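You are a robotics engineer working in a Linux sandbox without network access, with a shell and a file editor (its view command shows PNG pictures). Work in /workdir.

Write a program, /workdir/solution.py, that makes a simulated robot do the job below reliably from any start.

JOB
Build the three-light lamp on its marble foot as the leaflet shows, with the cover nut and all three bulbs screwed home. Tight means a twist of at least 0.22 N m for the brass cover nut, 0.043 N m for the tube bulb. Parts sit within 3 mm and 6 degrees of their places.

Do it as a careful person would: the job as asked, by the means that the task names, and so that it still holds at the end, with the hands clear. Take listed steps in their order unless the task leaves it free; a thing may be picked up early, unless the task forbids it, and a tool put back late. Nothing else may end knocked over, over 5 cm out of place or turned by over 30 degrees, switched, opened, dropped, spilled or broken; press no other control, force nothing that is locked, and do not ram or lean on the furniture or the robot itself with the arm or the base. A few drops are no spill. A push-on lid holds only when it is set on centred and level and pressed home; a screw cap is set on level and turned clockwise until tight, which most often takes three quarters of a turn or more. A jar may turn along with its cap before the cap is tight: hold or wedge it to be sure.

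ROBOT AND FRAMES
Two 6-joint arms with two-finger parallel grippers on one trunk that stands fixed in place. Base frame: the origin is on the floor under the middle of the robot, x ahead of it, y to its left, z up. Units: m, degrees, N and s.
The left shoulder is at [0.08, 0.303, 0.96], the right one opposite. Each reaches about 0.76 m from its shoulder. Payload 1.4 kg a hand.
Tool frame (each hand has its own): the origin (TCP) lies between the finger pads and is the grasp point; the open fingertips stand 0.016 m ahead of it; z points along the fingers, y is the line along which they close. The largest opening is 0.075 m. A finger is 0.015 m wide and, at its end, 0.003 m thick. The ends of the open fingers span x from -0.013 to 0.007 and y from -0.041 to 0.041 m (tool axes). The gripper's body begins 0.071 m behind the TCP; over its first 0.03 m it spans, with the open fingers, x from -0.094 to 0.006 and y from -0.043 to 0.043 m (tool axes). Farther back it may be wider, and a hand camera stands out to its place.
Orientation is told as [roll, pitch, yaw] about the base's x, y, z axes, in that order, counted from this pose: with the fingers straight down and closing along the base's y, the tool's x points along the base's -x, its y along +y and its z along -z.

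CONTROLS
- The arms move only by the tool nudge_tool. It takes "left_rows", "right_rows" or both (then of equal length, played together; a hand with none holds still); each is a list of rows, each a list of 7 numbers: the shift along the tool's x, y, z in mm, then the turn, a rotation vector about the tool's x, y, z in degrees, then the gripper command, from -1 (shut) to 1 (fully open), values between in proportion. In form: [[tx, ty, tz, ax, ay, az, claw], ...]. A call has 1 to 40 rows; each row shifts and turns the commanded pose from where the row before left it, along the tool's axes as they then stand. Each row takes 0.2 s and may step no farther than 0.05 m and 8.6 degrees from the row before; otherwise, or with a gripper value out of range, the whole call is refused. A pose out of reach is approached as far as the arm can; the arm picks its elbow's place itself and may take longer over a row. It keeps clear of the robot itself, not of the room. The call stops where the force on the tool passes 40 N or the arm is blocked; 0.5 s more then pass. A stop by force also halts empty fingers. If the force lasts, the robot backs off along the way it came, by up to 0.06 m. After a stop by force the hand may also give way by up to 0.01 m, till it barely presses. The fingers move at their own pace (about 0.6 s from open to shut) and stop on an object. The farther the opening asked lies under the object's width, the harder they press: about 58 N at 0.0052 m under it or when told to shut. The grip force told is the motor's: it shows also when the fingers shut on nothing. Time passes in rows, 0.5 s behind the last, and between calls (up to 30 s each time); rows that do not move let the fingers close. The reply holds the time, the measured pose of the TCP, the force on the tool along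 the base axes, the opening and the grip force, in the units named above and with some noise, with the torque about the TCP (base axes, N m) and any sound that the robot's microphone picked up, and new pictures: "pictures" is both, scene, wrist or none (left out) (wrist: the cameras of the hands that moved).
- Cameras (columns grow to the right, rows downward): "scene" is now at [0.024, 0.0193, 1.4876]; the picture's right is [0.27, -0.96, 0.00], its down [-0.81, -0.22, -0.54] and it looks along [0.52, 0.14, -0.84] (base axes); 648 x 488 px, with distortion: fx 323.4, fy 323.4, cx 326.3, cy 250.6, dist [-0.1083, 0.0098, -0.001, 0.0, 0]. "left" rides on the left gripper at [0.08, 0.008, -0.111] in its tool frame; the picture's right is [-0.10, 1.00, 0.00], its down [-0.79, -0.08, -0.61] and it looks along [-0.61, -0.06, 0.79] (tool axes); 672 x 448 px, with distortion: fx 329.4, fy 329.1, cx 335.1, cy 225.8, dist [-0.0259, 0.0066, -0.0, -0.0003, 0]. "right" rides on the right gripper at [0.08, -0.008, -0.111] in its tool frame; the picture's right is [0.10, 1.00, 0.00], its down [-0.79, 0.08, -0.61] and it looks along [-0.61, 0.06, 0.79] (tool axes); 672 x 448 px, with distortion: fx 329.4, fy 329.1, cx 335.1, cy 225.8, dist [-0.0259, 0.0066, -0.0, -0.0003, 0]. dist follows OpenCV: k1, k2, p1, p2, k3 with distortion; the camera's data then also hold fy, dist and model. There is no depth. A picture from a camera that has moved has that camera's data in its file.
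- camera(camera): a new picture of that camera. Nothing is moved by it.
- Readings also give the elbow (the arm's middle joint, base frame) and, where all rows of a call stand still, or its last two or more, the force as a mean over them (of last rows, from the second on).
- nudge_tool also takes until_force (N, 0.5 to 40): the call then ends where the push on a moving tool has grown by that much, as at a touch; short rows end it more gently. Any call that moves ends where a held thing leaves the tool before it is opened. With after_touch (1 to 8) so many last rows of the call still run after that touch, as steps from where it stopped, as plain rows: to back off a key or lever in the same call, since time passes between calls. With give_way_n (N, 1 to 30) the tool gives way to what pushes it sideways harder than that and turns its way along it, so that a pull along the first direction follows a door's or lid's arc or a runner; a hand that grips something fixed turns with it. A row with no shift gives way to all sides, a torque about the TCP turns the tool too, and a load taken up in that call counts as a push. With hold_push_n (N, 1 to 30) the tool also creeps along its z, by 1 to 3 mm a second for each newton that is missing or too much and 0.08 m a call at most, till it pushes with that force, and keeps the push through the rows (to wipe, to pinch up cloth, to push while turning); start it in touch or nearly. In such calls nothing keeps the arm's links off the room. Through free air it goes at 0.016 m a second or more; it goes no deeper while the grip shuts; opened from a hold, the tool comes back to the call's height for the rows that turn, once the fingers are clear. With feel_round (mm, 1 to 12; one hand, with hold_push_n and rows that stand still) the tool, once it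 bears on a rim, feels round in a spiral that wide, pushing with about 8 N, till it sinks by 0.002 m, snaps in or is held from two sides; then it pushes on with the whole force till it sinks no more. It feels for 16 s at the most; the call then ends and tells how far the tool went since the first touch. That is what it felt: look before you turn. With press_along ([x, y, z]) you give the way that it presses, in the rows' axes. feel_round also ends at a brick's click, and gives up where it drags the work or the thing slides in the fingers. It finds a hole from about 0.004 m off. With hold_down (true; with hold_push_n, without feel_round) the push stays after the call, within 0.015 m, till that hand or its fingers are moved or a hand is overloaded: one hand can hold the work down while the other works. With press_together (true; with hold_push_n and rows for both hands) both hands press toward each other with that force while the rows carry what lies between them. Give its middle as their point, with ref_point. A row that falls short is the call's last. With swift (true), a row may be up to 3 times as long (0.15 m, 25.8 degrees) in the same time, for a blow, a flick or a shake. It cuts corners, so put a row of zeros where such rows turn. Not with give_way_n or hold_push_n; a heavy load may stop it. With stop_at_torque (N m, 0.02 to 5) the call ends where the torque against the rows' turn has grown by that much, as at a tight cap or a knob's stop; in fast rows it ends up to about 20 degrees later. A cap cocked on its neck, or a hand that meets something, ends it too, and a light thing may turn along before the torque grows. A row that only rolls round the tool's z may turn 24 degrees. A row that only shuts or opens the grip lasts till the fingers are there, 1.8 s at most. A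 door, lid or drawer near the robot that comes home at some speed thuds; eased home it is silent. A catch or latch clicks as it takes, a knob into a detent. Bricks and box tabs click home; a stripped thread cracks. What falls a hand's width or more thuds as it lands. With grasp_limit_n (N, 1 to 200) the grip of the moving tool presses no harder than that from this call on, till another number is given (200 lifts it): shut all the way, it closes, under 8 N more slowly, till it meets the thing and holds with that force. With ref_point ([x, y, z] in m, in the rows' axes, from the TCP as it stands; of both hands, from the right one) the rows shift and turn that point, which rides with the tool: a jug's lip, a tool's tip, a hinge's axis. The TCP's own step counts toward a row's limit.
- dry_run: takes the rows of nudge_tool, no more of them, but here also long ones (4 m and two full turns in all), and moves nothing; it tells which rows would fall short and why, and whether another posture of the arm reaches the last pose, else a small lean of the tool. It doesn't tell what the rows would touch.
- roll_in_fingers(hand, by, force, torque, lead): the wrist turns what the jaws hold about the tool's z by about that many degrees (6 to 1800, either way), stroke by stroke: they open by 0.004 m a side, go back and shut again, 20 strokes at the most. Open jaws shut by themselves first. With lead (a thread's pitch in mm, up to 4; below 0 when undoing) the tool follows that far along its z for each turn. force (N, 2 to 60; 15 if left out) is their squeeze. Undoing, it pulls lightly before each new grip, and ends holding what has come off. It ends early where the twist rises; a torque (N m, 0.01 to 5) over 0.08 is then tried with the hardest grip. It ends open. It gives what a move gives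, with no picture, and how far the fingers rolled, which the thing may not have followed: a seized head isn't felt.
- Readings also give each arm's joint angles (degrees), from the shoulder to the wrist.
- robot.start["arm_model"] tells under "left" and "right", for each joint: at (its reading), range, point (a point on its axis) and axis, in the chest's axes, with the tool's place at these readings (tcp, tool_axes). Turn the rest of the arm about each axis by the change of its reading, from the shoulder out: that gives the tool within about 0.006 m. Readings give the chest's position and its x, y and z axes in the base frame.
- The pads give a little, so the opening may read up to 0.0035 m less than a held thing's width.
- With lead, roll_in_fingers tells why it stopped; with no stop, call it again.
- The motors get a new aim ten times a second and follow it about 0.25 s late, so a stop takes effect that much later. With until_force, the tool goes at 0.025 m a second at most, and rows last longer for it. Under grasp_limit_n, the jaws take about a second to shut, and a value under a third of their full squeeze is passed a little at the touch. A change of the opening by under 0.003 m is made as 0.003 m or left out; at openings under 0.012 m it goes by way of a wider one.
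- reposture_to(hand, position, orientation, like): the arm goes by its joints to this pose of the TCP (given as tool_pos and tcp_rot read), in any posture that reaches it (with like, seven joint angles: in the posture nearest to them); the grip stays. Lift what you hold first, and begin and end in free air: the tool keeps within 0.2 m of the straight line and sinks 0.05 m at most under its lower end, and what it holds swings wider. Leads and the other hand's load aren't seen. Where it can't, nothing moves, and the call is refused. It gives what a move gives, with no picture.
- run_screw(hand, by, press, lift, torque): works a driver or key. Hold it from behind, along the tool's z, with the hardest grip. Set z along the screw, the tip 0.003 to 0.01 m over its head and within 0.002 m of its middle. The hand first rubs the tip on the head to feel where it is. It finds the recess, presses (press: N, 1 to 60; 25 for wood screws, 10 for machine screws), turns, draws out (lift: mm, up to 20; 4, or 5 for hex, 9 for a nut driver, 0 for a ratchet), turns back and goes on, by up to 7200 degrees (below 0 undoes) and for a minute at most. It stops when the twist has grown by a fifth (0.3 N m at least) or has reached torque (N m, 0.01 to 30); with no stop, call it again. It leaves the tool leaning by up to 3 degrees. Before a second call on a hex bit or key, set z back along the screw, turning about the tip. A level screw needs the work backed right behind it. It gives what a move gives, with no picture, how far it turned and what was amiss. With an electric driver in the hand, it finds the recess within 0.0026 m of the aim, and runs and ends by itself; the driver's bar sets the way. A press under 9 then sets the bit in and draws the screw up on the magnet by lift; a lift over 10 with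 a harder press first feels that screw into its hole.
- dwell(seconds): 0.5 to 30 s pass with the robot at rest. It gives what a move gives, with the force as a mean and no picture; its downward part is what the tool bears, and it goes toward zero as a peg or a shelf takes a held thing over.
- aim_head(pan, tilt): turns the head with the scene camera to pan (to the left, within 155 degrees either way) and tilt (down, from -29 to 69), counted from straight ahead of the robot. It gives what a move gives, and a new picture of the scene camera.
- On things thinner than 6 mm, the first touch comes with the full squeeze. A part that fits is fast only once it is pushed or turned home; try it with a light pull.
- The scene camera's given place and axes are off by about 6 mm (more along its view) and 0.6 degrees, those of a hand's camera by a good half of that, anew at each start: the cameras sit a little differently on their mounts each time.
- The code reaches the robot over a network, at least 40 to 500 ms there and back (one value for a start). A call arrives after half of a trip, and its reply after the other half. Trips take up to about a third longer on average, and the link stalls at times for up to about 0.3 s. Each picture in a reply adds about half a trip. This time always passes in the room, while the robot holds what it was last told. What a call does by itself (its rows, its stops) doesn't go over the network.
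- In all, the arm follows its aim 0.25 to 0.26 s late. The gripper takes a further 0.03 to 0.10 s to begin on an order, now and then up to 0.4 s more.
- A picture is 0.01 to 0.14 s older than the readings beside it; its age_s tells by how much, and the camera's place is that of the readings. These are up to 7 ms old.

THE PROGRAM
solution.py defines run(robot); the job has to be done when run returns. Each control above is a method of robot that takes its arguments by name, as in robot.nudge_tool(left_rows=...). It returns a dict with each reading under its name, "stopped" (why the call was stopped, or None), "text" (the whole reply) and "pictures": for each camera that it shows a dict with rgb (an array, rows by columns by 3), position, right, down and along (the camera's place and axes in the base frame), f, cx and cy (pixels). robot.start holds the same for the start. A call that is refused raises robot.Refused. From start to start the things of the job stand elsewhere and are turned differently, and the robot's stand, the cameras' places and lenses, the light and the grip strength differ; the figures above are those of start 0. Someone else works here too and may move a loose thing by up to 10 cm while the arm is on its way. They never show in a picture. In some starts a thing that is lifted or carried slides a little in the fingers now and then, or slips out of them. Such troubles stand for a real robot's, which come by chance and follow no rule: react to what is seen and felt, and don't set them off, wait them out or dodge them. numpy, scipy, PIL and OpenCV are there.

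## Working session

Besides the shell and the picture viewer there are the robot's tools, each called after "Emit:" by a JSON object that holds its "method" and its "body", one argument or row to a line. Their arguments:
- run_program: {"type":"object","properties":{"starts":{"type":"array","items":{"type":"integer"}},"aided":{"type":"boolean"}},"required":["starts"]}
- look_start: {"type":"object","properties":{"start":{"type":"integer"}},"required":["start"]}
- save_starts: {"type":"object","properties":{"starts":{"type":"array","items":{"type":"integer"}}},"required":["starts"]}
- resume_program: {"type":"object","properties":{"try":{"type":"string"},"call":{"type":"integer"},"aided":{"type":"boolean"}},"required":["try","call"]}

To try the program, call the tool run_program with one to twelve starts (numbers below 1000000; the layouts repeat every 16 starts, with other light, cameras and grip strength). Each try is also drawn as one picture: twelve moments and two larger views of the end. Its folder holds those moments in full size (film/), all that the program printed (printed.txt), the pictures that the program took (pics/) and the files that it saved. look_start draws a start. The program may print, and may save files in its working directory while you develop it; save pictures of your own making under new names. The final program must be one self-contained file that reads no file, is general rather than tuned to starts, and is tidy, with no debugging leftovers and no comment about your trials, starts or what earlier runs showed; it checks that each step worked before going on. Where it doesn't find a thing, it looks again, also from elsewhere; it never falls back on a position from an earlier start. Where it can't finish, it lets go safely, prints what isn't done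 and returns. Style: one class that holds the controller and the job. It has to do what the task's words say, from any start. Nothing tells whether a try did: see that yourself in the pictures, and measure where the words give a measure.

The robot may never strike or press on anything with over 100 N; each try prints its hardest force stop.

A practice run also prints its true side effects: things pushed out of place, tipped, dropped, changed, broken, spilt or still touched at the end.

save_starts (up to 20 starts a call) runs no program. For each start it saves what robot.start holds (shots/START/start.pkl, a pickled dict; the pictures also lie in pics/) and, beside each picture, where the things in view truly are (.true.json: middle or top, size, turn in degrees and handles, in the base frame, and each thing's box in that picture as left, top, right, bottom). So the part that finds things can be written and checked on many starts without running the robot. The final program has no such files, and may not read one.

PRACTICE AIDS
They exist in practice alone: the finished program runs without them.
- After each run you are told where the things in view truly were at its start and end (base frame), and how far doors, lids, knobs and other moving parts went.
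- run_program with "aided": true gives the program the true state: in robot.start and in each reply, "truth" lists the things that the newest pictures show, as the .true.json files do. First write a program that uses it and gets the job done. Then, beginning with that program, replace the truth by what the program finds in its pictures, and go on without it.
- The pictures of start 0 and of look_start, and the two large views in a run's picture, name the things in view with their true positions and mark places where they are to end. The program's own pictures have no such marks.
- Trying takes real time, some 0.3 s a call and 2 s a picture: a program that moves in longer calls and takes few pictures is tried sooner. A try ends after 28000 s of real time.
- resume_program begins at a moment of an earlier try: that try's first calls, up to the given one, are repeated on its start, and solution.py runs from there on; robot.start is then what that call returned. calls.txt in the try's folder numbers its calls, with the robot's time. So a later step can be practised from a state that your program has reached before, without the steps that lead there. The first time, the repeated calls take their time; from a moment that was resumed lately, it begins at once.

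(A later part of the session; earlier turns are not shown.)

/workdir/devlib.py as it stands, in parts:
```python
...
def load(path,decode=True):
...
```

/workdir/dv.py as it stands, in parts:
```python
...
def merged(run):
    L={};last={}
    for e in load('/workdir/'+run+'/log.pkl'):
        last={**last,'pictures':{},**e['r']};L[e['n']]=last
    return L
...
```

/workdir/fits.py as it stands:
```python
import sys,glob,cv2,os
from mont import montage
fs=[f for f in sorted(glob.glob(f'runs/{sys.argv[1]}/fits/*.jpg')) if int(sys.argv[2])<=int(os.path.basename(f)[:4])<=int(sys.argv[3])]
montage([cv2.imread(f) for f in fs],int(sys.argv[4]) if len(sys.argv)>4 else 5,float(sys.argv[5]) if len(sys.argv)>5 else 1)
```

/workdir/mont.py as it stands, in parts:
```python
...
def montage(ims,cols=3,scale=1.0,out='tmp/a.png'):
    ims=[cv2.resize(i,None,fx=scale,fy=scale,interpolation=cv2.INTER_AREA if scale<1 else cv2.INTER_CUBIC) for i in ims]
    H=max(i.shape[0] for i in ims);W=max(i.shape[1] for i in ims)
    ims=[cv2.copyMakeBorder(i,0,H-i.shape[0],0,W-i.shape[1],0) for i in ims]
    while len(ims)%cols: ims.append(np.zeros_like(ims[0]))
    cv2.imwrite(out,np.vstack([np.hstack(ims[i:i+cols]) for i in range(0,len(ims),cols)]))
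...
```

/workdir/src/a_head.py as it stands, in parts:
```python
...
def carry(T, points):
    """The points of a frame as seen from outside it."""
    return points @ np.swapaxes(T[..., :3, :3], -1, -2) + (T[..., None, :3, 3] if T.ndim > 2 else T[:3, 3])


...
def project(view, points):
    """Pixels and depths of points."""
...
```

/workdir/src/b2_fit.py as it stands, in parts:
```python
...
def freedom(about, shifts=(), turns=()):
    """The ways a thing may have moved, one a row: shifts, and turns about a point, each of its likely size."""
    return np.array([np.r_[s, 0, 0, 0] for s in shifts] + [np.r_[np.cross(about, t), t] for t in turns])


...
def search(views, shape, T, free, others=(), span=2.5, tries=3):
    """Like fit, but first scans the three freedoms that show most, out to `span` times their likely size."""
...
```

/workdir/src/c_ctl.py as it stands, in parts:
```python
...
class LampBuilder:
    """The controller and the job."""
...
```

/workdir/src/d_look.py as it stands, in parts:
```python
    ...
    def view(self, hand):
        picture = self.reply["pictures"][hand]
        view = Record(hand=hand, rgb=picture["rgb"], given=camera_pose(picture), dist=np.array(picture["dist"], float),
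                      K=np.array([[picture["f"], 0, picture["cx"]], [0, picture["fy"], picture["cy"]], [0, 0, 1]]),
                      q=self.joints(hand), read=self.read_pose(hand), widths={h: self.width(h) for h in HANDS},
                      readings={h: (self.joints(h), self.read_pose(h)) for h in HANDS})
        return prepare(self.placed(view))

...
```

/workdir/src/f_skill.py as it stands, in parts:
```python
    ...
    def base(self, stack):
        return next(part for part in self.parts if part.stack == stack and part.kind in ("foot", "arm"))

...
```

Emit:
{"method": "run_program", "body": {
  "starts": [1]
}}

```text
start 1: the program ran to its end; ended at 144 s after 50 calls; force stops 0; side effects: cl column is still touched; picture: runs/013_start1/film.png
truly, at the start (base frame, m): marble lamp foot middle [0.383, 0.036, 0.799], turned -89.0 degrees; turned red column middle [0.468, -0.108, 0.769], turned -114.0 degrees; brass arm hub middle [0.38, -0.143, 0.751], turned 23.0 degrees; black lamp arm middle [0.27, -0.296, 0.78], turned -90.0 degrees; brass drip cup middle [0.281, 0.19, 0.745], turned -69.0 degrees; cream candle sleeve middle [0.262, 0.09, 0.765], turned -103.0 degrees; indigo candle shade middle [0.25, 0.501, 0.775], turned 17.0 degrees; black lamp arm middle [0.269, -0.203, 0.78], turned 179.0 degrees; brass drip cup middle [0.367, 0.188, 0.745], turned 44.0 degrees; cream candle sleeve middle [0.236, 0.276, 0.765], turned -125.0 degrees; indigo candle shade middle [0.392, 0.45, 0.775], turned -98.0 degrees; black lamp arm middle [0.396, -0.342, 0.78], turned -84.0 degrees; brass drip cup middle [0.47, 0.154, 0.745], turned -84.0 degrees; cream candle sleeve middle [0.315, 0.292, 0.765], turned -63.0 degrees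; indigo candle shade middle [0.422, 0.303, 0.775], turned -86.0 degrees; brass cover nut middle [0.249, -0.001, 0.761], turned -11.0 degrees
truly, at the end (base frame, m): marble lamp foot middle [0.383, 0.036, 0.799], turned -89.0 degrees; turned red column middle [0.383, 0.037, 0.793], turned -109.0 degrees; brass arm hub middle [0.38, -0.143, 0.751], turned 23.0 degrees; black lamp arm middle [0.27, -0.296, 0.78], turned -90.0 degrees; brass drip cup middle [0.281, 0.19, 0.745], turned -69.0 degrees; cream candle sleeve middle [0.262, 0.09, 0.765], turned -103.0 degrees; indigo candle shade middle [0.25, 0.501, 0.775], turned 17.0 degrees; black lamp arm middle [0.269, -0.203, 0.78], turned 179.0 degrees; brass drip cup middle [0.367, 0.188, 0.745], turned 44.0 degrees; cream candle sleeve middle [0.236, 0.276, 0.765], turned -125.0 degrees; indigo candle shade middle [0.392, 0.45, 0.775], turned -98.0 degrees; brass drip cup middle [0.47, 0.154, 0.745], turned -84.0 degrees; cream candle sleeve middle [0.315, 0.292, 0.765], turned -63.0 degrees; indigo candle shade middle [0.422, 0.303, 0.775], turned -86.0 degrees; brass cover nut middle [0.249, -0.001, 0.761], turned -11.0 degrees; tube bulb middle [0.263, -0.395, 0.752], turned -125.0 degrees
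```

```bash
cd /workdir && cat runs/013_start1/dev.txt && python fits.py 013_start1 0 100 5
```

```text
11 site [0.4 0. ] 0 2.06 2.06
11 ===== surveyed clock 48.9 real 50 cpu 17
11 leg column 3 direct right 0.01
13   fit take column r 0.85 744 [-0.2  0.2  0.4]
13 take column right [-0.7  0.7  0.7] 22.0
14 settle right [-1.2 -1.   1.9] [ 0.1 -0.1 -0.1] [ 0.1  0.6 -0.5  0.1  0.1 -0. ]
15 settle right [ 0.8  0.2 -0.3] [-0.2  0.2 -0.1] [ 0.1  0.2  0.1 -0.5 -0.  -0.1]
17 gripped [ 0.  -0.2 -0.3] 40.0 41.2 28.8
18   fit held column r 0.79 932 [-0.3  0.3  0.1  0.  -0.1  0.1]
18 hold moved column [-0.9  0.3  0.2] [ 0.  -0.3  0.1]
18 ===== mount column 3 clock 82.4 real 68 cpu 18
19 watch 1.63 [-87.2  21.    0.3]
21 settle right [ 1.4 -0.1  6.7] [ 0.7  0.1 -0. ] [ 0.4  0.1  0.1 -0.3  0.5  0.3]
22 settle right [-0.4 -0.1  0.7] [ 0.  -0.4 -0.2] [ 0.3  0.5 -0.5  0.   0.2  0. ]
24   fit stack3 r 0.95 354 [-0.4  0.3 -0.1  0.1 -0.5  0. ]
24   fit held column r 0.79 936 [ 0.1  0.3  0.   0.  -0.   0.1]
24 sight right [-0.   0.2 -0.1] [-0.  -0.1 -0.1] [1.7 0.3 1.1]
24   fit stack3 l 0.84 554 [ 0.1 -0.9  0.  -0.3  0.8  0. ]
24   fit held column l 0.59 407 [-0.  -0.4  0.3  0.3 -0.  -0.2]
24 sight left [-0.9  0.6 -0.6] [-0.3 -0.6  0.1] [0.3 1.5 0.6]
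24 hold moved column [1.  0.2 0.1] [ 0.  -0.5  0. ]
24 miss [  0.6  -0.3 108.3]
25 settle right [ 0.9  0.8 -0.3] [-0.   0.   0.4] [ 0.3  0.2  0.  -0.1  0.3  0.5]
26 settle right [-0.6 -0.8 -0.7] [-0.2  0.3 -0.2] [ 0.3 -0.   0.3 -0.5  0.3  0.3]
27 settle right [-0.1  0.8 -0.7] [ 0.1 -0.  -0.2] [ 0.2 -0.1  0.3 -0.4  0.3  0. ]
28 settle right [-0.3 -0.8 -0.8] [ 0.1 -0.2  0.1] [ 0.3  0.3 -0.6  0.2  0.2  0.2]
30   fit stack3 r 0.97 331 [ 0.1 -0.1 -0.   0.  -0.4  0. ]
30   fit held column r 0.8 935 [-0.7 -0.   0.2 -0.   0.2  0.1]
30 sight right [0.9 0.  0.2] [ 0.   0.5 -0.1] [1.7 0.3 1. ]
30   fit stack3 l 0.86 538 [ 0.  -0.7  0.1 -0.3  1.2  0. ]
30   fit held column l 0.63 407 [-0.6 -0.5  0.3  0.2  0.2 -0.1]
30 sight left [-0.8  0.4 -0.3] [-0.1 -0.1  0. ] [0.3 1.4 0.6]
30 hold moved column [ 0.7 -0.  -0.1] [-0.  -0.1  0. ]
30 miss [ -0.5  -0.6 102.1]
31 settle right [-0.2  0.7  1.1] [-0.1  0.1  0.3] [ 0.2  0.   0.1 -0.3  0.3  0.4]
32 settle right [1.5 0.1 0.1] [ 0.2 -0.2 -0.4] [ 0.3 -0.1  0.2 -0.2  0.2  0.1]
33 settle right [0.3 0.1 0.4] [0.2 0.1 0.2] [ 0.4 -0.1  0.3 -0.2  0.5  0.4]
34 settle right [-1.1 -1.2 -0.9] [-0.3 -0.1  0.1] [ 0.3  0.2 -0.3  0.   0.3  0.5]
36   fit stack3 r 0.98 328 [-0.1  0.   0.1  0.1 -0.3  0. ]
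36   fit held column r 0.8 934 [-1.1  0.   0.2  0.1  0.2  0.1]
36 sight right [ 1.5 -0.   0.4] [-0.   0.7 -0.1] [1.7 0.3 1. ]
36   fit stack3 l 0.85 538 [ 0.2 -0.7  0.1 -0.1  1.4  0. ]
36   fit held column l 0.61 405 [-1.1 -0.4  0.5  0.3  0.2 -0.2]
36 sight left [-0.4  0.5 -0.2] [-0.3 -0.1  0. ] [0.3 1.4 0.6]
36 hold moved column [ 0.3 -0.1 -0. ] [ 0.1 -0.1  0. ]
36 miss [ -0.9  -1.5 101.9]
37 settle right [0.2 1.3 0.2] [ 0.  -0.  -0.1] [ 0.2 -0.1  0.2 -0.2  0.3  0.3]
38 settle right [-0.5 -0.4 -0.4] [-0.1 -0.  -0.2] [ 0.2 -0.   0.  -0.2  0.1  0. ]
39 settle right [ 0.4 -0.3  0.3] [0.2 0.2 0. ] [ 0.4  0.  -0.  -0.2  0.4  0.2]
40 settle right [ 0.4 -0.7  0. ] [ 0.  -0.2  0.1] [ 0.4  0.3 -0.6  0.3  0.3  0.3]
42   fit stack3 r 0.98 334 [-0.2 -0.1  0.1 -0.1 -0.4  0. ]
42   fit held column r 0.8 935 [-1.2  0.2  0.1  0.   0.3  0.1]
42 sight right [1.5 0.1 0.7] [-0.   0.9 -0.1] [1.7 0.3 1. ]
42   fit stack3 l 0.86 538 [ 0.4 -0.7 -0.1 -0.2  1.7  0. ]
42   fit held column l 0.63 407 [-1.3 -0.4  0.5  0.1  0.3 -0.1]
42 sight left [-1.2  0.7  0.3] [-0.1 -0.1  0.1] [0.3 1.4 0.6]
42 hold moved column [ 0.8 -0.  -0.8] [-0.  -0.1  0. ]
42 miss [  0.4  -0.7 103.3]
43 settle right [-1.2  0.8 -1. ] [-0.3  0.2  0. ] [ 0.2 -0.1 -0.1 -0.2  0.2  0.2]
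44 settle right [0.8 0.2 2.7] [ 0.5 -0.1 -0. ] [ 0.4  0.3 -0.1 -0.1  0.4  0.2]
45 settle right [ 0.  -0.9 -1.3] [-0.2  0.2  0.1] [ 0.4  0.1 -0.1 -0.1  0.4  0.4]
46 settle right [-0.9  0.3  0.3] [ 0.1 -0.1  0. ] [ 0.3  0.4 -0.6  0.2  0.4  0.3]
47 lowered 91.0 [ 0.2  0.5 90.7] [-0.3, 0.8, 0.2] None
48 lowered -2.0 [-0.5 -0.8  4.3] [-1.7, -2.7, 5.3] None
50 Traceback (most recent call last):
  File "solution.py", line 12, in run
    b.bring(kind,stack);b.mark('done')
    ~~~~~~~^^^^^^^^^^^^
  File "all", line 1614, in bring
  File "all", line 1586, in mount
devrun.Setback: the column doesn't go on
```

View /workdir/tmp/a.png

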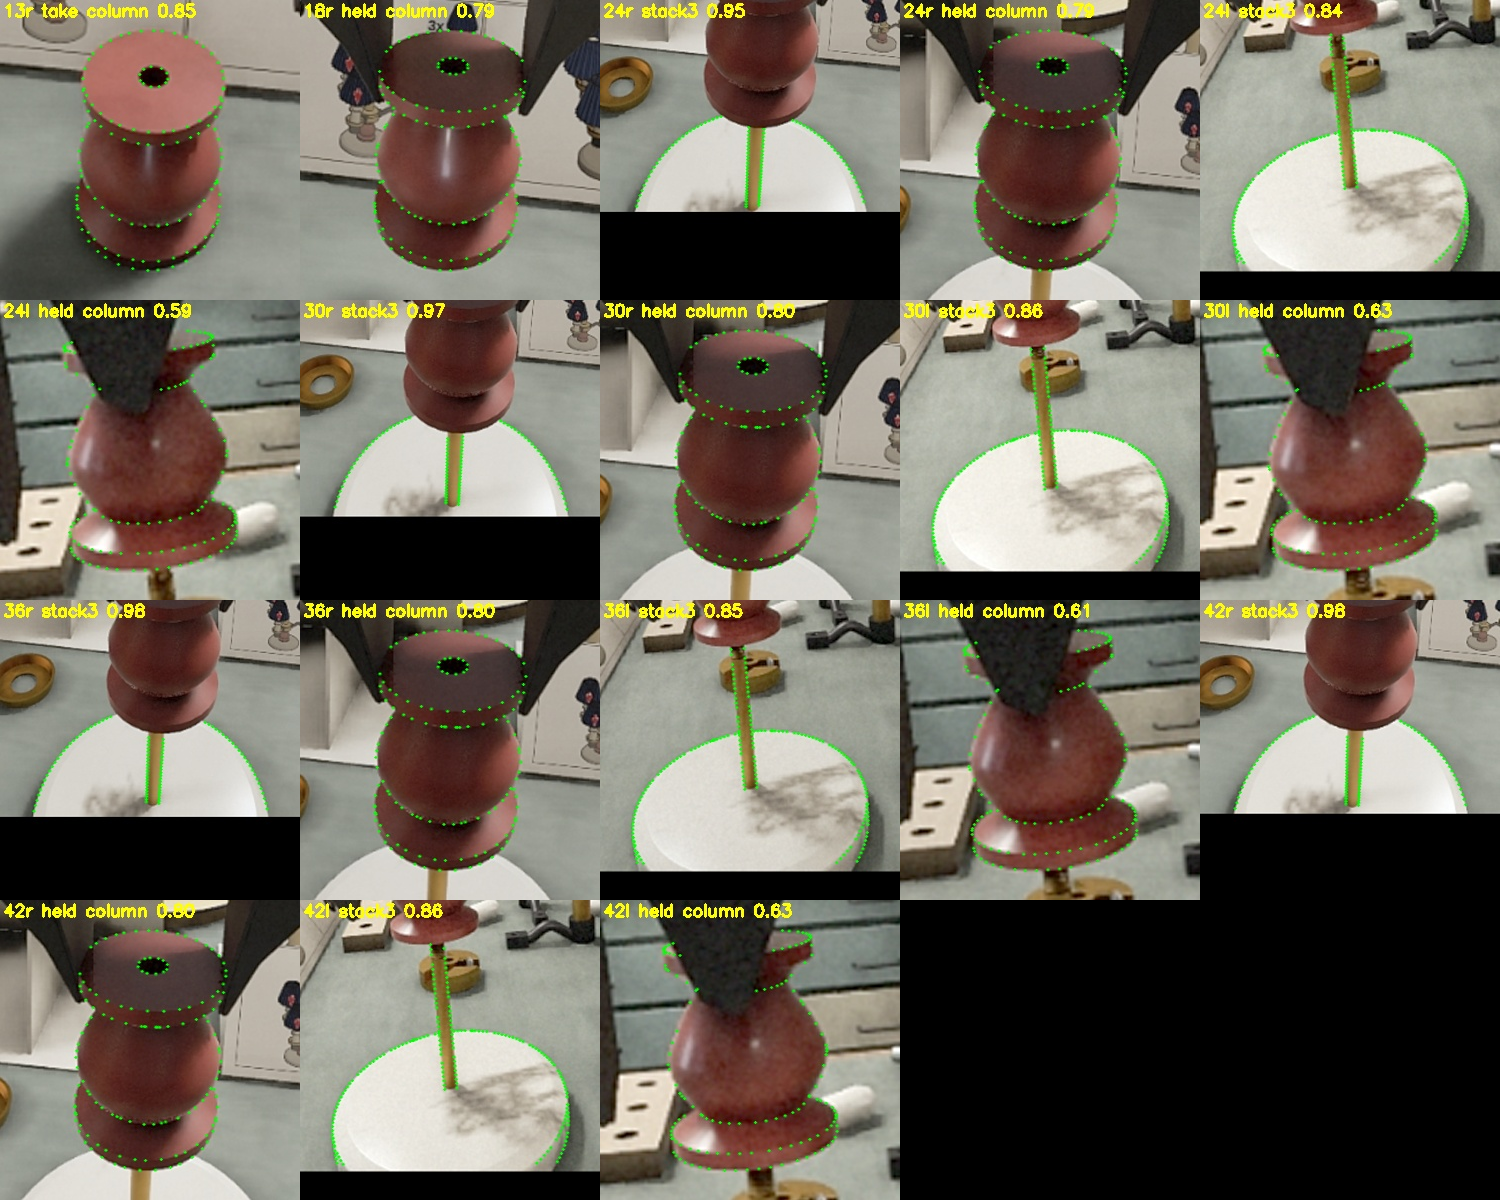

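```bash
cd /workdir && cat zoom.py | head -20; python - <<'EOF'
from devlib import load
from mont import *
L=load('runs/013_start1/log.pkl')
ims=[]
for n,c,box in [(50,'left',None),(49,'right',None),(42,'left',None)]:
    im=L[n]['r']['pictures'][c]['rgb'][::-1,::-1,::-1];ims.append(im)
montage(ims,2,1.1)
for n in (46,47,48): print(L[n]['r']['text'][:900]);print(np.round(L[n]['kw']['right_rows'],1)[:,:3].tolist())
EOF
```

```text
import sys,cv2,numpy as np
from devlib import load
from mont import montage,tag
def crop(L,n,c,x,y,w,s,gam=.65):
    e=[e for e in L if e['n']==n][0];P=e['r']['pictures'];p=P[[k for k in P if k[0]==c][0]];im=p['rgb'][:,:,::-1]
    if c!='s': im=im[::-1,::-1]
    im=cv2.copyMakeBorder(im,w,w,w,w,0)[y+w-w//2:y+w+w//2,x+w-w//2:x+w+w//2]
    im=cv2.resize(im,(s,s),interpolation=cv2.INTER_CUBIC)
    return tag((255*(im/255.)**gam).astype(np.uint8),f'{n}{c}')
if __name__=='__main__':
    L=load(sys.argv[1]+'/log.pkl');ims=[]
    for a in sys.argv[4:]:
        n,c,x,y,w=a.split(',');ims.append(crop(L,int(n),c,int(x),int(y),int(w),int(sys.argv[3])))
    montage(ims,int(sys.argv[2]))
clock: 136.0
left_tool_pos: [0.3617, 0.1649, 0.9253]
left_tcp_rot: [-4.5, -41.3, -88.9]
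left_force: [-1.0, 0.1, -0.5]
left_moment: [-0.03, -0.01, -0.02]
left_gripper_width: 0.075
left_grasp_force: 0.1
left_joint angles: [10.6, 10.9, 0.0, 108.1, 56.8, 48.6, -78.5]
left_elbow: [0.129, 0.2873, 1.219]
right_tool_pos: [0.3843, 0.0319, 0.9222]
right_tcp_rot: [-0.6, -21.1, 0.2]
right_force: [-0.1, -0.1, 0.2]
right_moment: [0.05, 0.01, 0.03]
right_gripper_width: 0.04
right_grasp_force: 28.7
right_joint angles: [47.5, 37.9, 0.0, 66.6, 61.3, 105.8, 45.5]
right_elbow: [0.1829, -0.1659, 1.168]
right joints allow a turn about the tool's z of: [70.0, -80.0]
chest position: [-0.0, -0.0001, 0.96]
chest axes: [[1.0, 0.0, 0.0], [0.0, 1.0, 0.0], [0.0, 0.0, 1.0]]
head pan, tilt: [12.4, 65.5]
[[-4.1, -1.1, -8.5], [-4.2, -1.0, -8.5], [-0.0, -0.0, -0.0], [3.1, 1.2, 6.3], [2.4, 0.8, 4.7], [1.6, 0.5, 3.1], [0.8, 0.3, 1.6], [0.0, 0.0, 0.0]]
clock: 138.1
left_tool_pos: [0.3618, 0.1649, 0.9253]
left_tcp_rot: [-4.5, -41.3, -88.9]
left_force: [-1.0, -0.2, 0.2]
left_moment: [0.01, 0.04, 0.0]
left_gripper_width: 0.075
left_grasp_force: 0.1
left_joint angles: [10.6, 10.9, 0.0, 108.1, 56.8, 48.6, -78.5]
left_elbow: [0.129, 0.2873, 1.219]
right_tool_pos: [0.3855, 0.0323, 0.9096]
right_tcp_rot: [-0.8, -21.1, 0.2]
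right_force: [-0.3, 0.8, 0.2]
right_moment: [0.01, 0.02, -0.02]
right_gripper_width: 0.0399
right_grasp_force: 28.6
right_joint angles: [47.5, 38.3, 0.0, 68.8, 58.8, 105.9, 45.5]
right_elbow: [0.184, -0.165, 1.1672]
right joints allow a turn about the tool's z of: [70.0, -60.0]
chest position: [-0.0, -0.0001, 0.96]
chest axes: [[1.0, 0.0, 0.0], [0.0, 1.0, 0.0], [0.0, 0.0, 1.0]]
head pan, tilt: [12.4, 65.5]
[[0.3, 0.0, 1.1], [0.5, 0.0, 1.5], [0.6, 0.0, 2.1], [0.7, 0.0, 2.4], [0.6, 0.0, 2.1], [0.5, 0.0, 1.5], [0.3, 0.0, 1.1]]
clock: 142.7
left_tool_pos: [0.3618, 0.1648, 0.9253]
left_tcp_rot: [-4.5, -41.3, -89.0]
left_force: [-0.3, 0.8, -0.6]
left_moment: [0.03, 0.06, 0.01]
left_gripper_width: 0.075
left_grasp_force: 0.1
left_joint angles: [10.6, 10.9, 0.0, 108.1, 56.7, 48.6, -78.5]
left_elbow: [0.129, 0.2873, 1.219]
right_tool_pos: [0.3863, 0.0326, 0.8232]
right_tcp_rot: [-1.2, -21.1, 0.3]
right_force: [-1.7, -2.7, 5.3]
right_moment: [0.17, 0.02, 0.03]
right_gripper_width: 0.0393
right_grasp_force: 25.5
right_joint angles: [47.5, 43.2, 0.0, 80.6, 42.4, 106.2, 45.5]
right_elbow: [0.1959, -0.152, 1.152]
right joints allow a turn about the tool's z of: [70.0, 0.0]
chest position: [-0.0001, -0.0002, 0.96]
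chest axes: [[1.0, 0.0, 0.0001], [0.0, 1.0, 0.0001], [-0.0001, -0.0001, 1.0]]
head pan, tilt: [12.4, 65.5]
[[1.0, 0.1, 2.8], [1.1, 0.1, 3.0], [1.2, 0.1, 3.4], [1.4, 0.1, 3.9], [1.6, 0.1, 4.4], [1.9, 0.2, 5.0], [2.1, 0.2, 5.6], [2.2, 0.2, 6.0], [2.3, 0.2, 6.3], [2.4, 0.2, 6.4], [2.3, 0.2, 6.3], [2.2, 0.2, 6.0], [2.1, 0.2, 5.6], [1.9, 0.2, 5.1], [1.6, 0.1, 4.5], [1.4, 0.1, 3.9], [1.2, 0.1, 3.4], [1.1, 0.1, 3.0], [1.0, 0.1, 2.8]]
```

View /workdir/tmp/a.png

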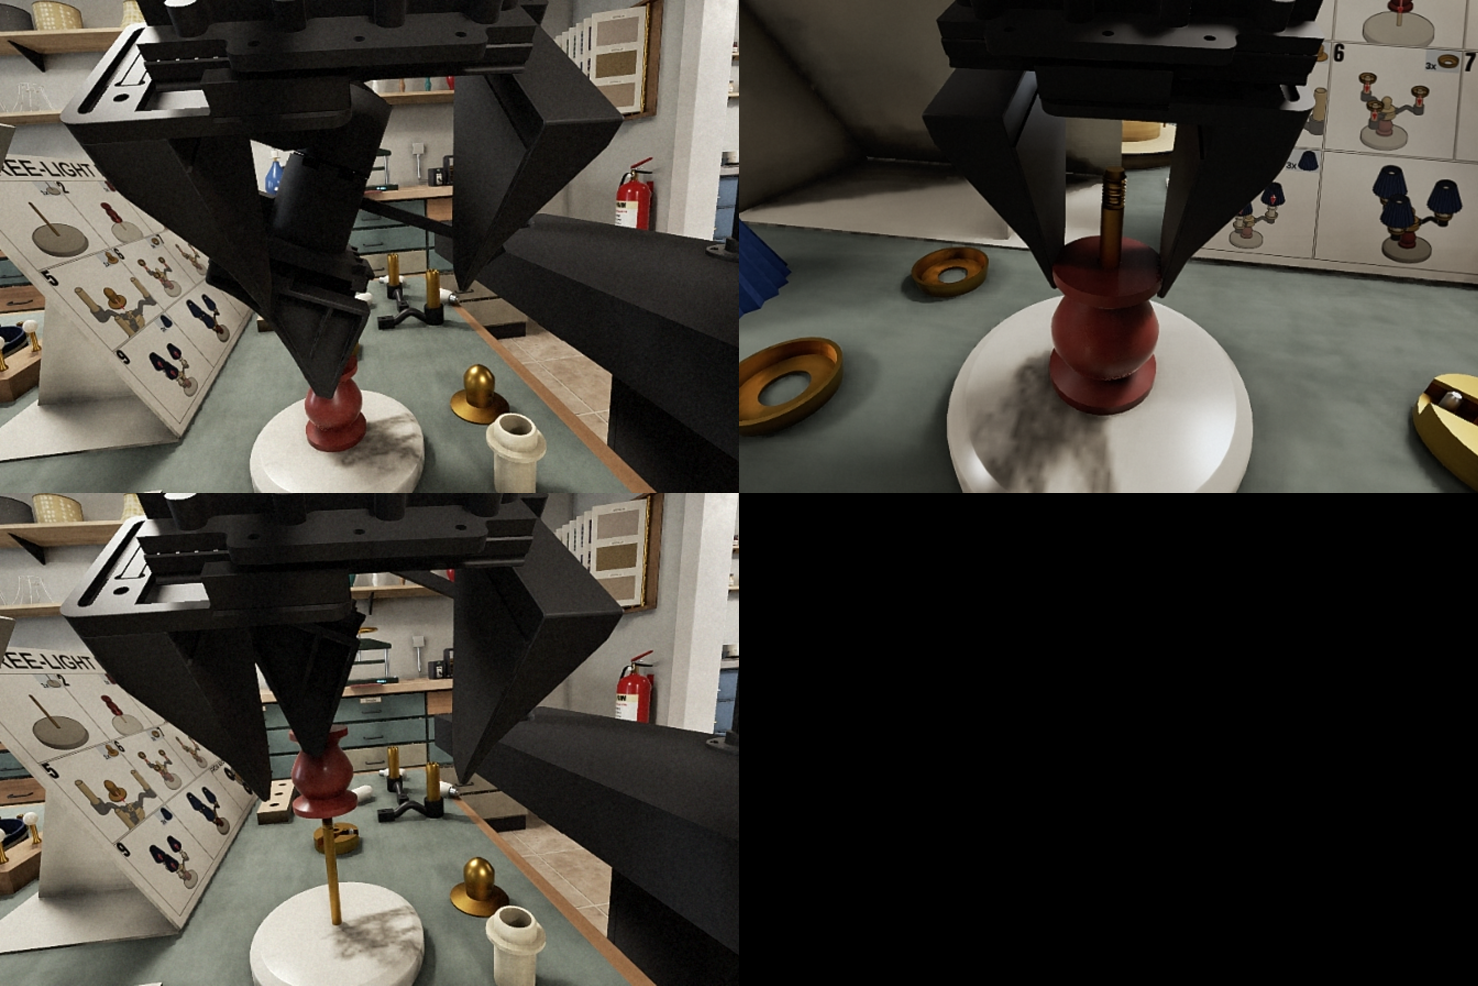

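```bash
cd /workdir && cat > solution.py <<'EOF'
def run(robot):
    r=robot.nudge_tool(right_rows=[[0,0,0,0,0,0,0.7]]*4,pictures='none')
    print(r['text'])
EOF
```

```text
(no output)
```

Emit:
{"method": "resume_program", "body": {
  "try": "013_start1",
  "call": 48
}}

```text
start 1: the program ran to its end; ended at 145 s after 1 calls; force stops 0; side effects: none; picture: runs/014_start1/film.png
truly, at the start (base frame, m): marble lamp foot middle [0.383, 0.036, 0.799], turned -89.0 degrees; turned red column middle [0.468, -0.108, 0.769], turned -114.0 degrees; brass arm hub middle [0.38, -0.143, 0.751], turned 23.0 degrees; black lamp arm middle [0.27, -0.296, 0.78], turned -90.0 degrees; brass drip cup middle [0.281, 0.19, 0.745], turned -69.0 degrees; cream candle sleeve middle [0.262, 0.09, 0.765], turned -103.0 degrees; indigo candle shade middle [0.25, 0.501, 0.775], turned 17.0 degrees; black lamp arm middle [0.269, -0.203, 0.78], turned 179.0 degrees; brass drip cup middle [0.367, 0.188, 0.745], turned 44.0 degrees; cream candle sleeve middle [0.236, 0.276, 0.765], turned -125.0 degrees; indigo candle shade middle [0.392, 0.45, 0.775], turned -98.0 degrees; black lamp arm middle [0.396, -0.342, 0.78], turned -84.0 degrees; brass drip cup middle [0.47, 0.154, 0.745], turned -84.0 degrees; cream candle sleeve middle [0.315, 0.292, 0.765], turned -63.0 degrees; indigo candle shade middle [0.422, 0.303, 0.775], turned -86.0 degrees; brass cover nut middle [0.249, -0.001, 0.761], turned -11.0 degrees
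truly, at the end (base frame, m): marble lamp foot middle [0.383, 0.036, 0.799], turned -89.0 degrees; turned red column middle [0.382, 0.036, 0.793], turned -109.0 degrees; brass arm hub middle [0.38, -0.143, 0.751], turned 23.0 degrees; black lamp arm middle [0.27, -0.296, 0.78], turned -90.0 degrees; brass drip cup middle [0.281, 0.19, 0.745], turned -69.0 degrees; cream candle sleeve middle [0.262, 0.09, 0.765], turned -103.0 degrees; indigo candle shade middle [0.25, 0.501, 0.775], turned 17.0 degrees; black lamp arm middle [0.269, -0.203, 0.78], turned 179.0 degrees; brass drip cup middle [0.367, 0.188, 0.745], turned 44.0 degrees; cream candle sleeve middle [0.236, 0.276, 0.765], turned -125.0 degrees; indigo candle shade middle [0.392, 0.45, 0.775], turned -98.0 degrees; brass drip cup middle [0.47, 0.154, 0.745], turned -84.0 degrees; cream candle sleeve middle [0.315, 0.292, 0.765], turned -63.0 degrees; indigo candle shade middle [0.422, 0.303, 0.775], turned -86.0 degrees; brass cover nut middle [0.249, -0.001, 0.761], turned -11.0 degrees; tube bulb middle [0.194, -0.277, 0.752], turned -145.0 degrees
clock: 144.9
left_tool_pos: [0.3618, 0.1649, 0.9254]
left_tcp_rot: [-4.5, -41.3, -89.0]
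left_force: [0.1, -0.1, 0.4]
left_mean force: [-0.28, 0.08, -0.02]
left_moment: [0.0, 0.03, 0.01]
left_gripper_width: 0.075
left_grasp_force: 0.1
left_joint angles: [10.6, 10.9, 0.0, 108.1, 56.7, 48.6, -78.5]
left_elbow: [0.1289, 0.2872, 1.2189]
right_tool_pos: [0.386, 0.0316, 0.8238]
right_tcp_rot: [-1.4, -21.0, 0.4]
right_force: [-0.9, 0.2, -0.2]
right_mean force: [-0.46, -0.55, -0.04]
right_moment: [0.02, -0.01, -0.03]
right_gripper_width: 0.0634
right_grasp_force: 0.1
right_joint angles: [47.5, 43.2, 0.0, 80.5, 42.7, 106.2, 45.4]
right_elbow: [0.1961, -0.1519, 1.153]
right joints allow a turn about the tool's z of: [70.0, 0.0]
chest position: [-0.0, -0.0001, 0.96]
chest axes: [[1.0, 0.0, 0.0], [0.0, 1.0, 0.0], [0.0, 0.0, 1.0]]
head pan, tilt: [12.4, 65.5]
```

```bash
cd /workdir && python zoom.py runs/013_start1 3 480 42,l,305,392,60 50,l,305,395,100 49,r,332,340,140 49,r,340,180,70 42,l,298,300,60 42,r,335,420,100
```

```text
Traceback (most recent call last):
  File "/workdir/zoom.py", line 13, in <module>
    n,c,x,y,w=a.split(',');ims.append(crop(L,int(n),c,int(x),int(y),int(w),int(sys.argv[3])))
                                      ~~~~^^^^^^^^^^^^^^^^^^^^^^^^^^^^^^^^^^^^^^^^^^^^^^^^^^
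  File "/workdir/zoom.py", line 5, in crop
    e=[e for e in L if e['n']==n][0];P=e['r']['pictures'];p=P[[k for k in P if k[0]==c][0]];im=p['rgb'][:,:,::-1]
                                                              ~~~~~~~~~~~~~~~~~~~~~~~~~^^^
IndexError: list index out of range
```

View /workdir/tmp/a.png

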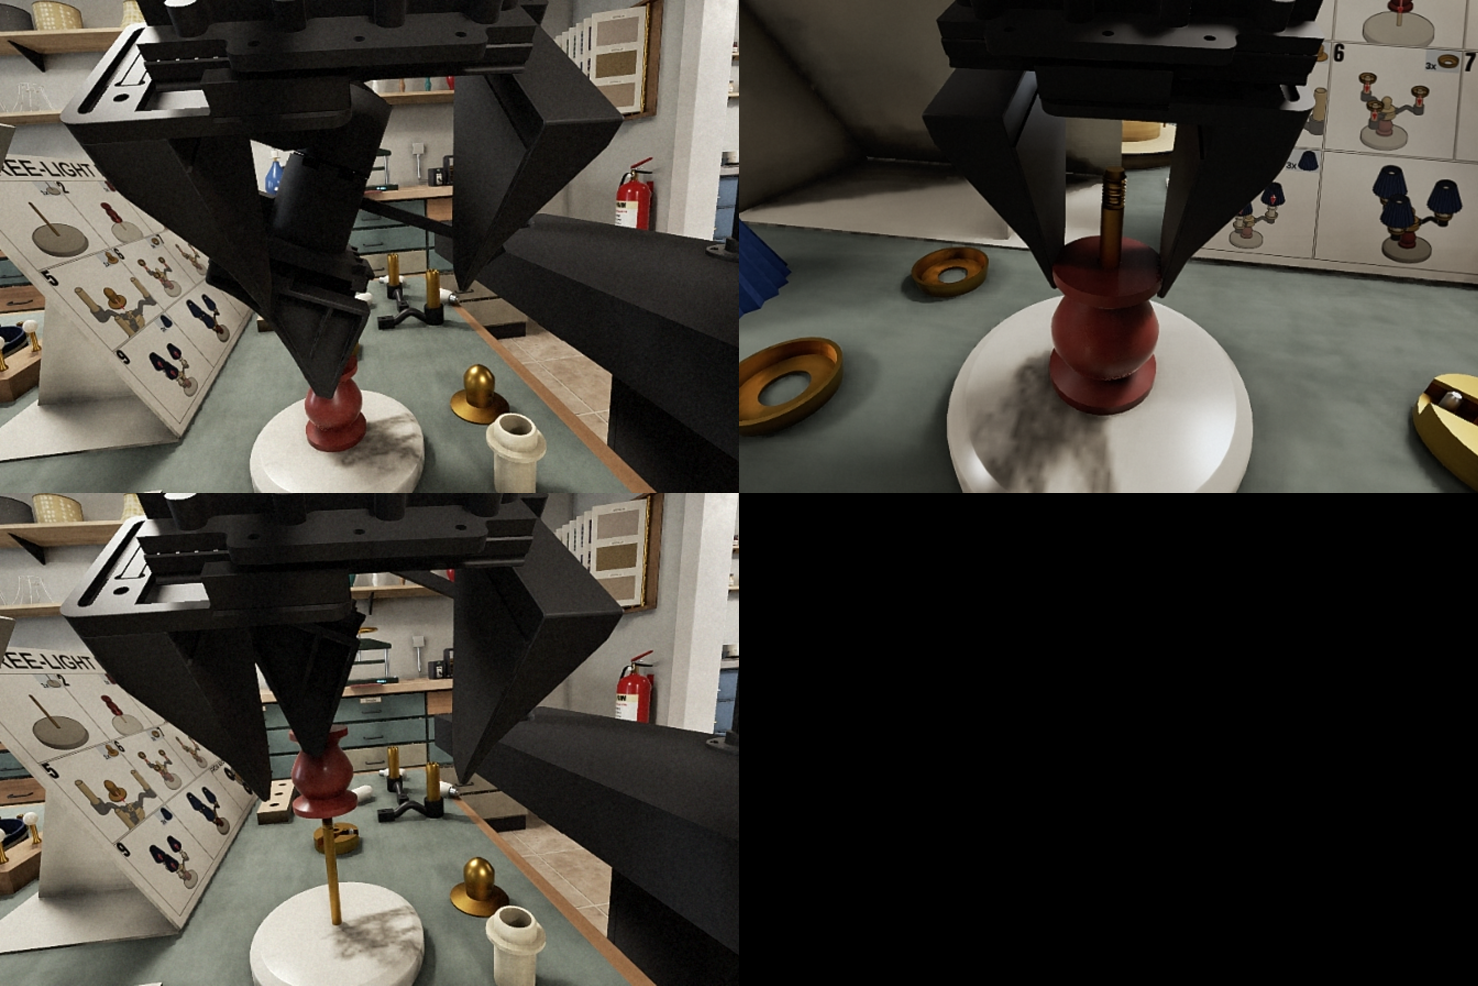

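```bash
cd /workdir && python zoom.py runs/013_start1 3 420 42,l,305,392,60 50,l,305,395,100 49,r,332,340,140 49,r,340,180,70 42,l,298,300,60 41,r,335,410,100; grep -h -A12 "marble" shots/1/pics/000_scene.true.json | head -40
```

```text
{"time_s": 0.0, "things": [{"name": "marble lamp foot", "centre": [0.383, 0.036, 0.799], "size": [0.136, 0.136, 0.118], "yaw": -89.0, "tilt": 0, "foot_top_z": [0.74, 0.858], "box": [321, 211, 380, 265]}, {"name": "turned red column", "centre": [0.468, -0.108, 0.769], "size": [0.048, 0.046, 0.058], "yaw": -114.0, "tilt": 0, "foot_top_z": [0.74, 0.798]}, {"name": "brass arm hub", "centre": [0.38, -0.143, 0.751], "size": [0.058, 0.058, 0.022], "yaw": 23.0, "tilt": 0, "foot_top_z": [0.74, 0.761], "box": [414, 250, 440, 266]}, {"name": "black lamp arm", "centre": [0.27, -0.296, 0.78], "size": [0.099, 0.029, 0.08], "yaw": -90.0, "tilt": 0, "foot_top_z": [0.74, 0.82], "box": [466, 300, 525, 322]}, {"name": "brass drip cup", "centre": [0.281, 0.19, 0.745], "size": [0.051, 0.051, 0.011], "yaw": -69.0, "tilt": 0, "foot_top_z": [0.74, 0.751], "box": [265, 253, 287, 275]}, {"name": "cream candle sleeve", "centre": [0.262, 0.09, 0.765], "size": [0.038, 0.038, 0.05], "yaw": -103.0, "tilt": 0, "foot_top_z": [0.74, 0.79], "box": [307, 267, 325, 287]}, {"name": "indigo candle shade", "centre": [0.25, 0.501, 0.775], "size": [0.098, 0.098, 0.07], "yaw": 17.0, "tilt": 0, "foot_top_z": [0.74, 0.81], "box": [154, 232, 169, 261]}, {"name": "black lamp arm", "centre": [0.269, -0.203, 0.78], "size": [0.099, 0.029, 0.08], "yaw": 179.0, "tilt": 0, "foot_top_z": [0.74, 0.82], "box": [439, 281, 463, 326]}, {"name": "brass drip cup", "centre": [0.367, 0.188, 0.745], "size": [0.051, 0.051, 0.011], "yaw": 44.0, "tilt": 0, "foot_top_z": [0.74, 0.751], "box": [276, 221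, 297, 242]}, {"name": "cream candle sleeve", "centre": [0.236, 0.276, 0.765], "size": [0.038, 0.038, 0.05], "yaw": -125.0, "tilt": 0, "foot_top_z": [0.74, 0.79], "box": [222, 262, 241, 282]}, {"name": "indigo candle shade", "centre": [0.392, 0.45, 0.775], "size": [0.098, 0.098, 0.07], "yaw": -98.0, "tilt": 0, "foot_top_z": [0.74, 0.81], "box": [168, 179, 209, 222]}, {"name": "black lamp arm", "centre": [0.396, -0.342, 0.78], "size": [0.099, 0.029, 0.08], "yaw": -84.0, "tilt": 0, "foot_top_z": [0.74, 0.82], "box": [488, 248, 544, 271]}, {"name": "brass drip cup", "centre": [0.47, 0.154, 0.745], "size": [0.051, 0.051, 0.011], "yaw": -84.0, "tilt": 0, "foot_top_z": [0.74, 0.751], "box": [300, 188, 320, 207]}, {"name": "cream candle sleeve", "centre": [0.315, 0.292, 0.765], "size": [0.038, 0.038, 0.05], "yaw": -63.0, "tilt": 0, "foot_top_z": [0.74, 0.79], "box": [226, 229, 244, 249]}, {"name": "indigo candle shade", "centre": [0.422, 0.303, 0.775], "size": [0.098, 0.098, 0.07], "yaw": -86.0, "tilt": 0, "foot_top_z": [0.74, 0.81], "box": [229, 183, 268, 222]}, {"name": "brass cover nut", "centre": [0.249, -0.001, 0.761], "size": [0.054, 0.054, 0.042], "yaw": -11.0, "tilt": 0, "foot_top_z": [0.74, 0.782], "box": [343, 283, 369, 307]}]}
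```

View /workdir/tmp/a.png

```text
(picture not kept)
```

```bash
cd /workdir && cat > tmp/m1.py <<'EOF'
import sys;sys.path.insert(0,'/workdir')
from dv import *
def builder(run,ck):
    b=LampBuilder.__new__(LampBuilder);b.__dict__.update(pickle.load(open(f'/workdir/runs/{run}/ck_{ck}.pkl','rb')));return b
def viewof(b,L,n,h):
    b.reply=L[n];return b.view(h)
if __name__=='__main__':
    b=builder('013_start1',18);L=merged('runs/013_start1');ims=[]
    for n,h in ((42,'left'),(41,'right')):
        v=viewof(b,L,n,h);F=b.base(STEM).T
        f=search([v],SHAPES['foot'],F,freedom(F[:3,3],np.eye(3)*2*MM))
        print((f.T-F)[:3,3]*1000)
        c=project(v,carry(f.T,np.array([0,0,.022])))[0];s=-12;A=np.c_[np.eye(2)*s,250-s*c]
        im=cv2.warpAffine(v.rgb[:,:,::-1].copy(),A,(500,500),flags=cv2.INTER_CUBIC)
        for z in (18,21,24,27):
            a=np.arange(24)*15*DEG
            for p in project(v,carry(f.T,np.c_[3.6*np.cos(a),3.6*np.sin(a),0*a+z]*MM))[0]@A[:,:2].T+A[:,2]: cv2.circle(im,(int(p[0]),int(p[1])),1,{18:(0,0,255),21:(0,255,0),24:(255,0,0),27:(0,0,0)}[z],-1)
        ims.append(im)
    montage(ims,2)
EOF
python tmp/m1.py
```

```text
[-0.41 -1.13 -0.13]
[-0.71  0.41 -0.04]
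```

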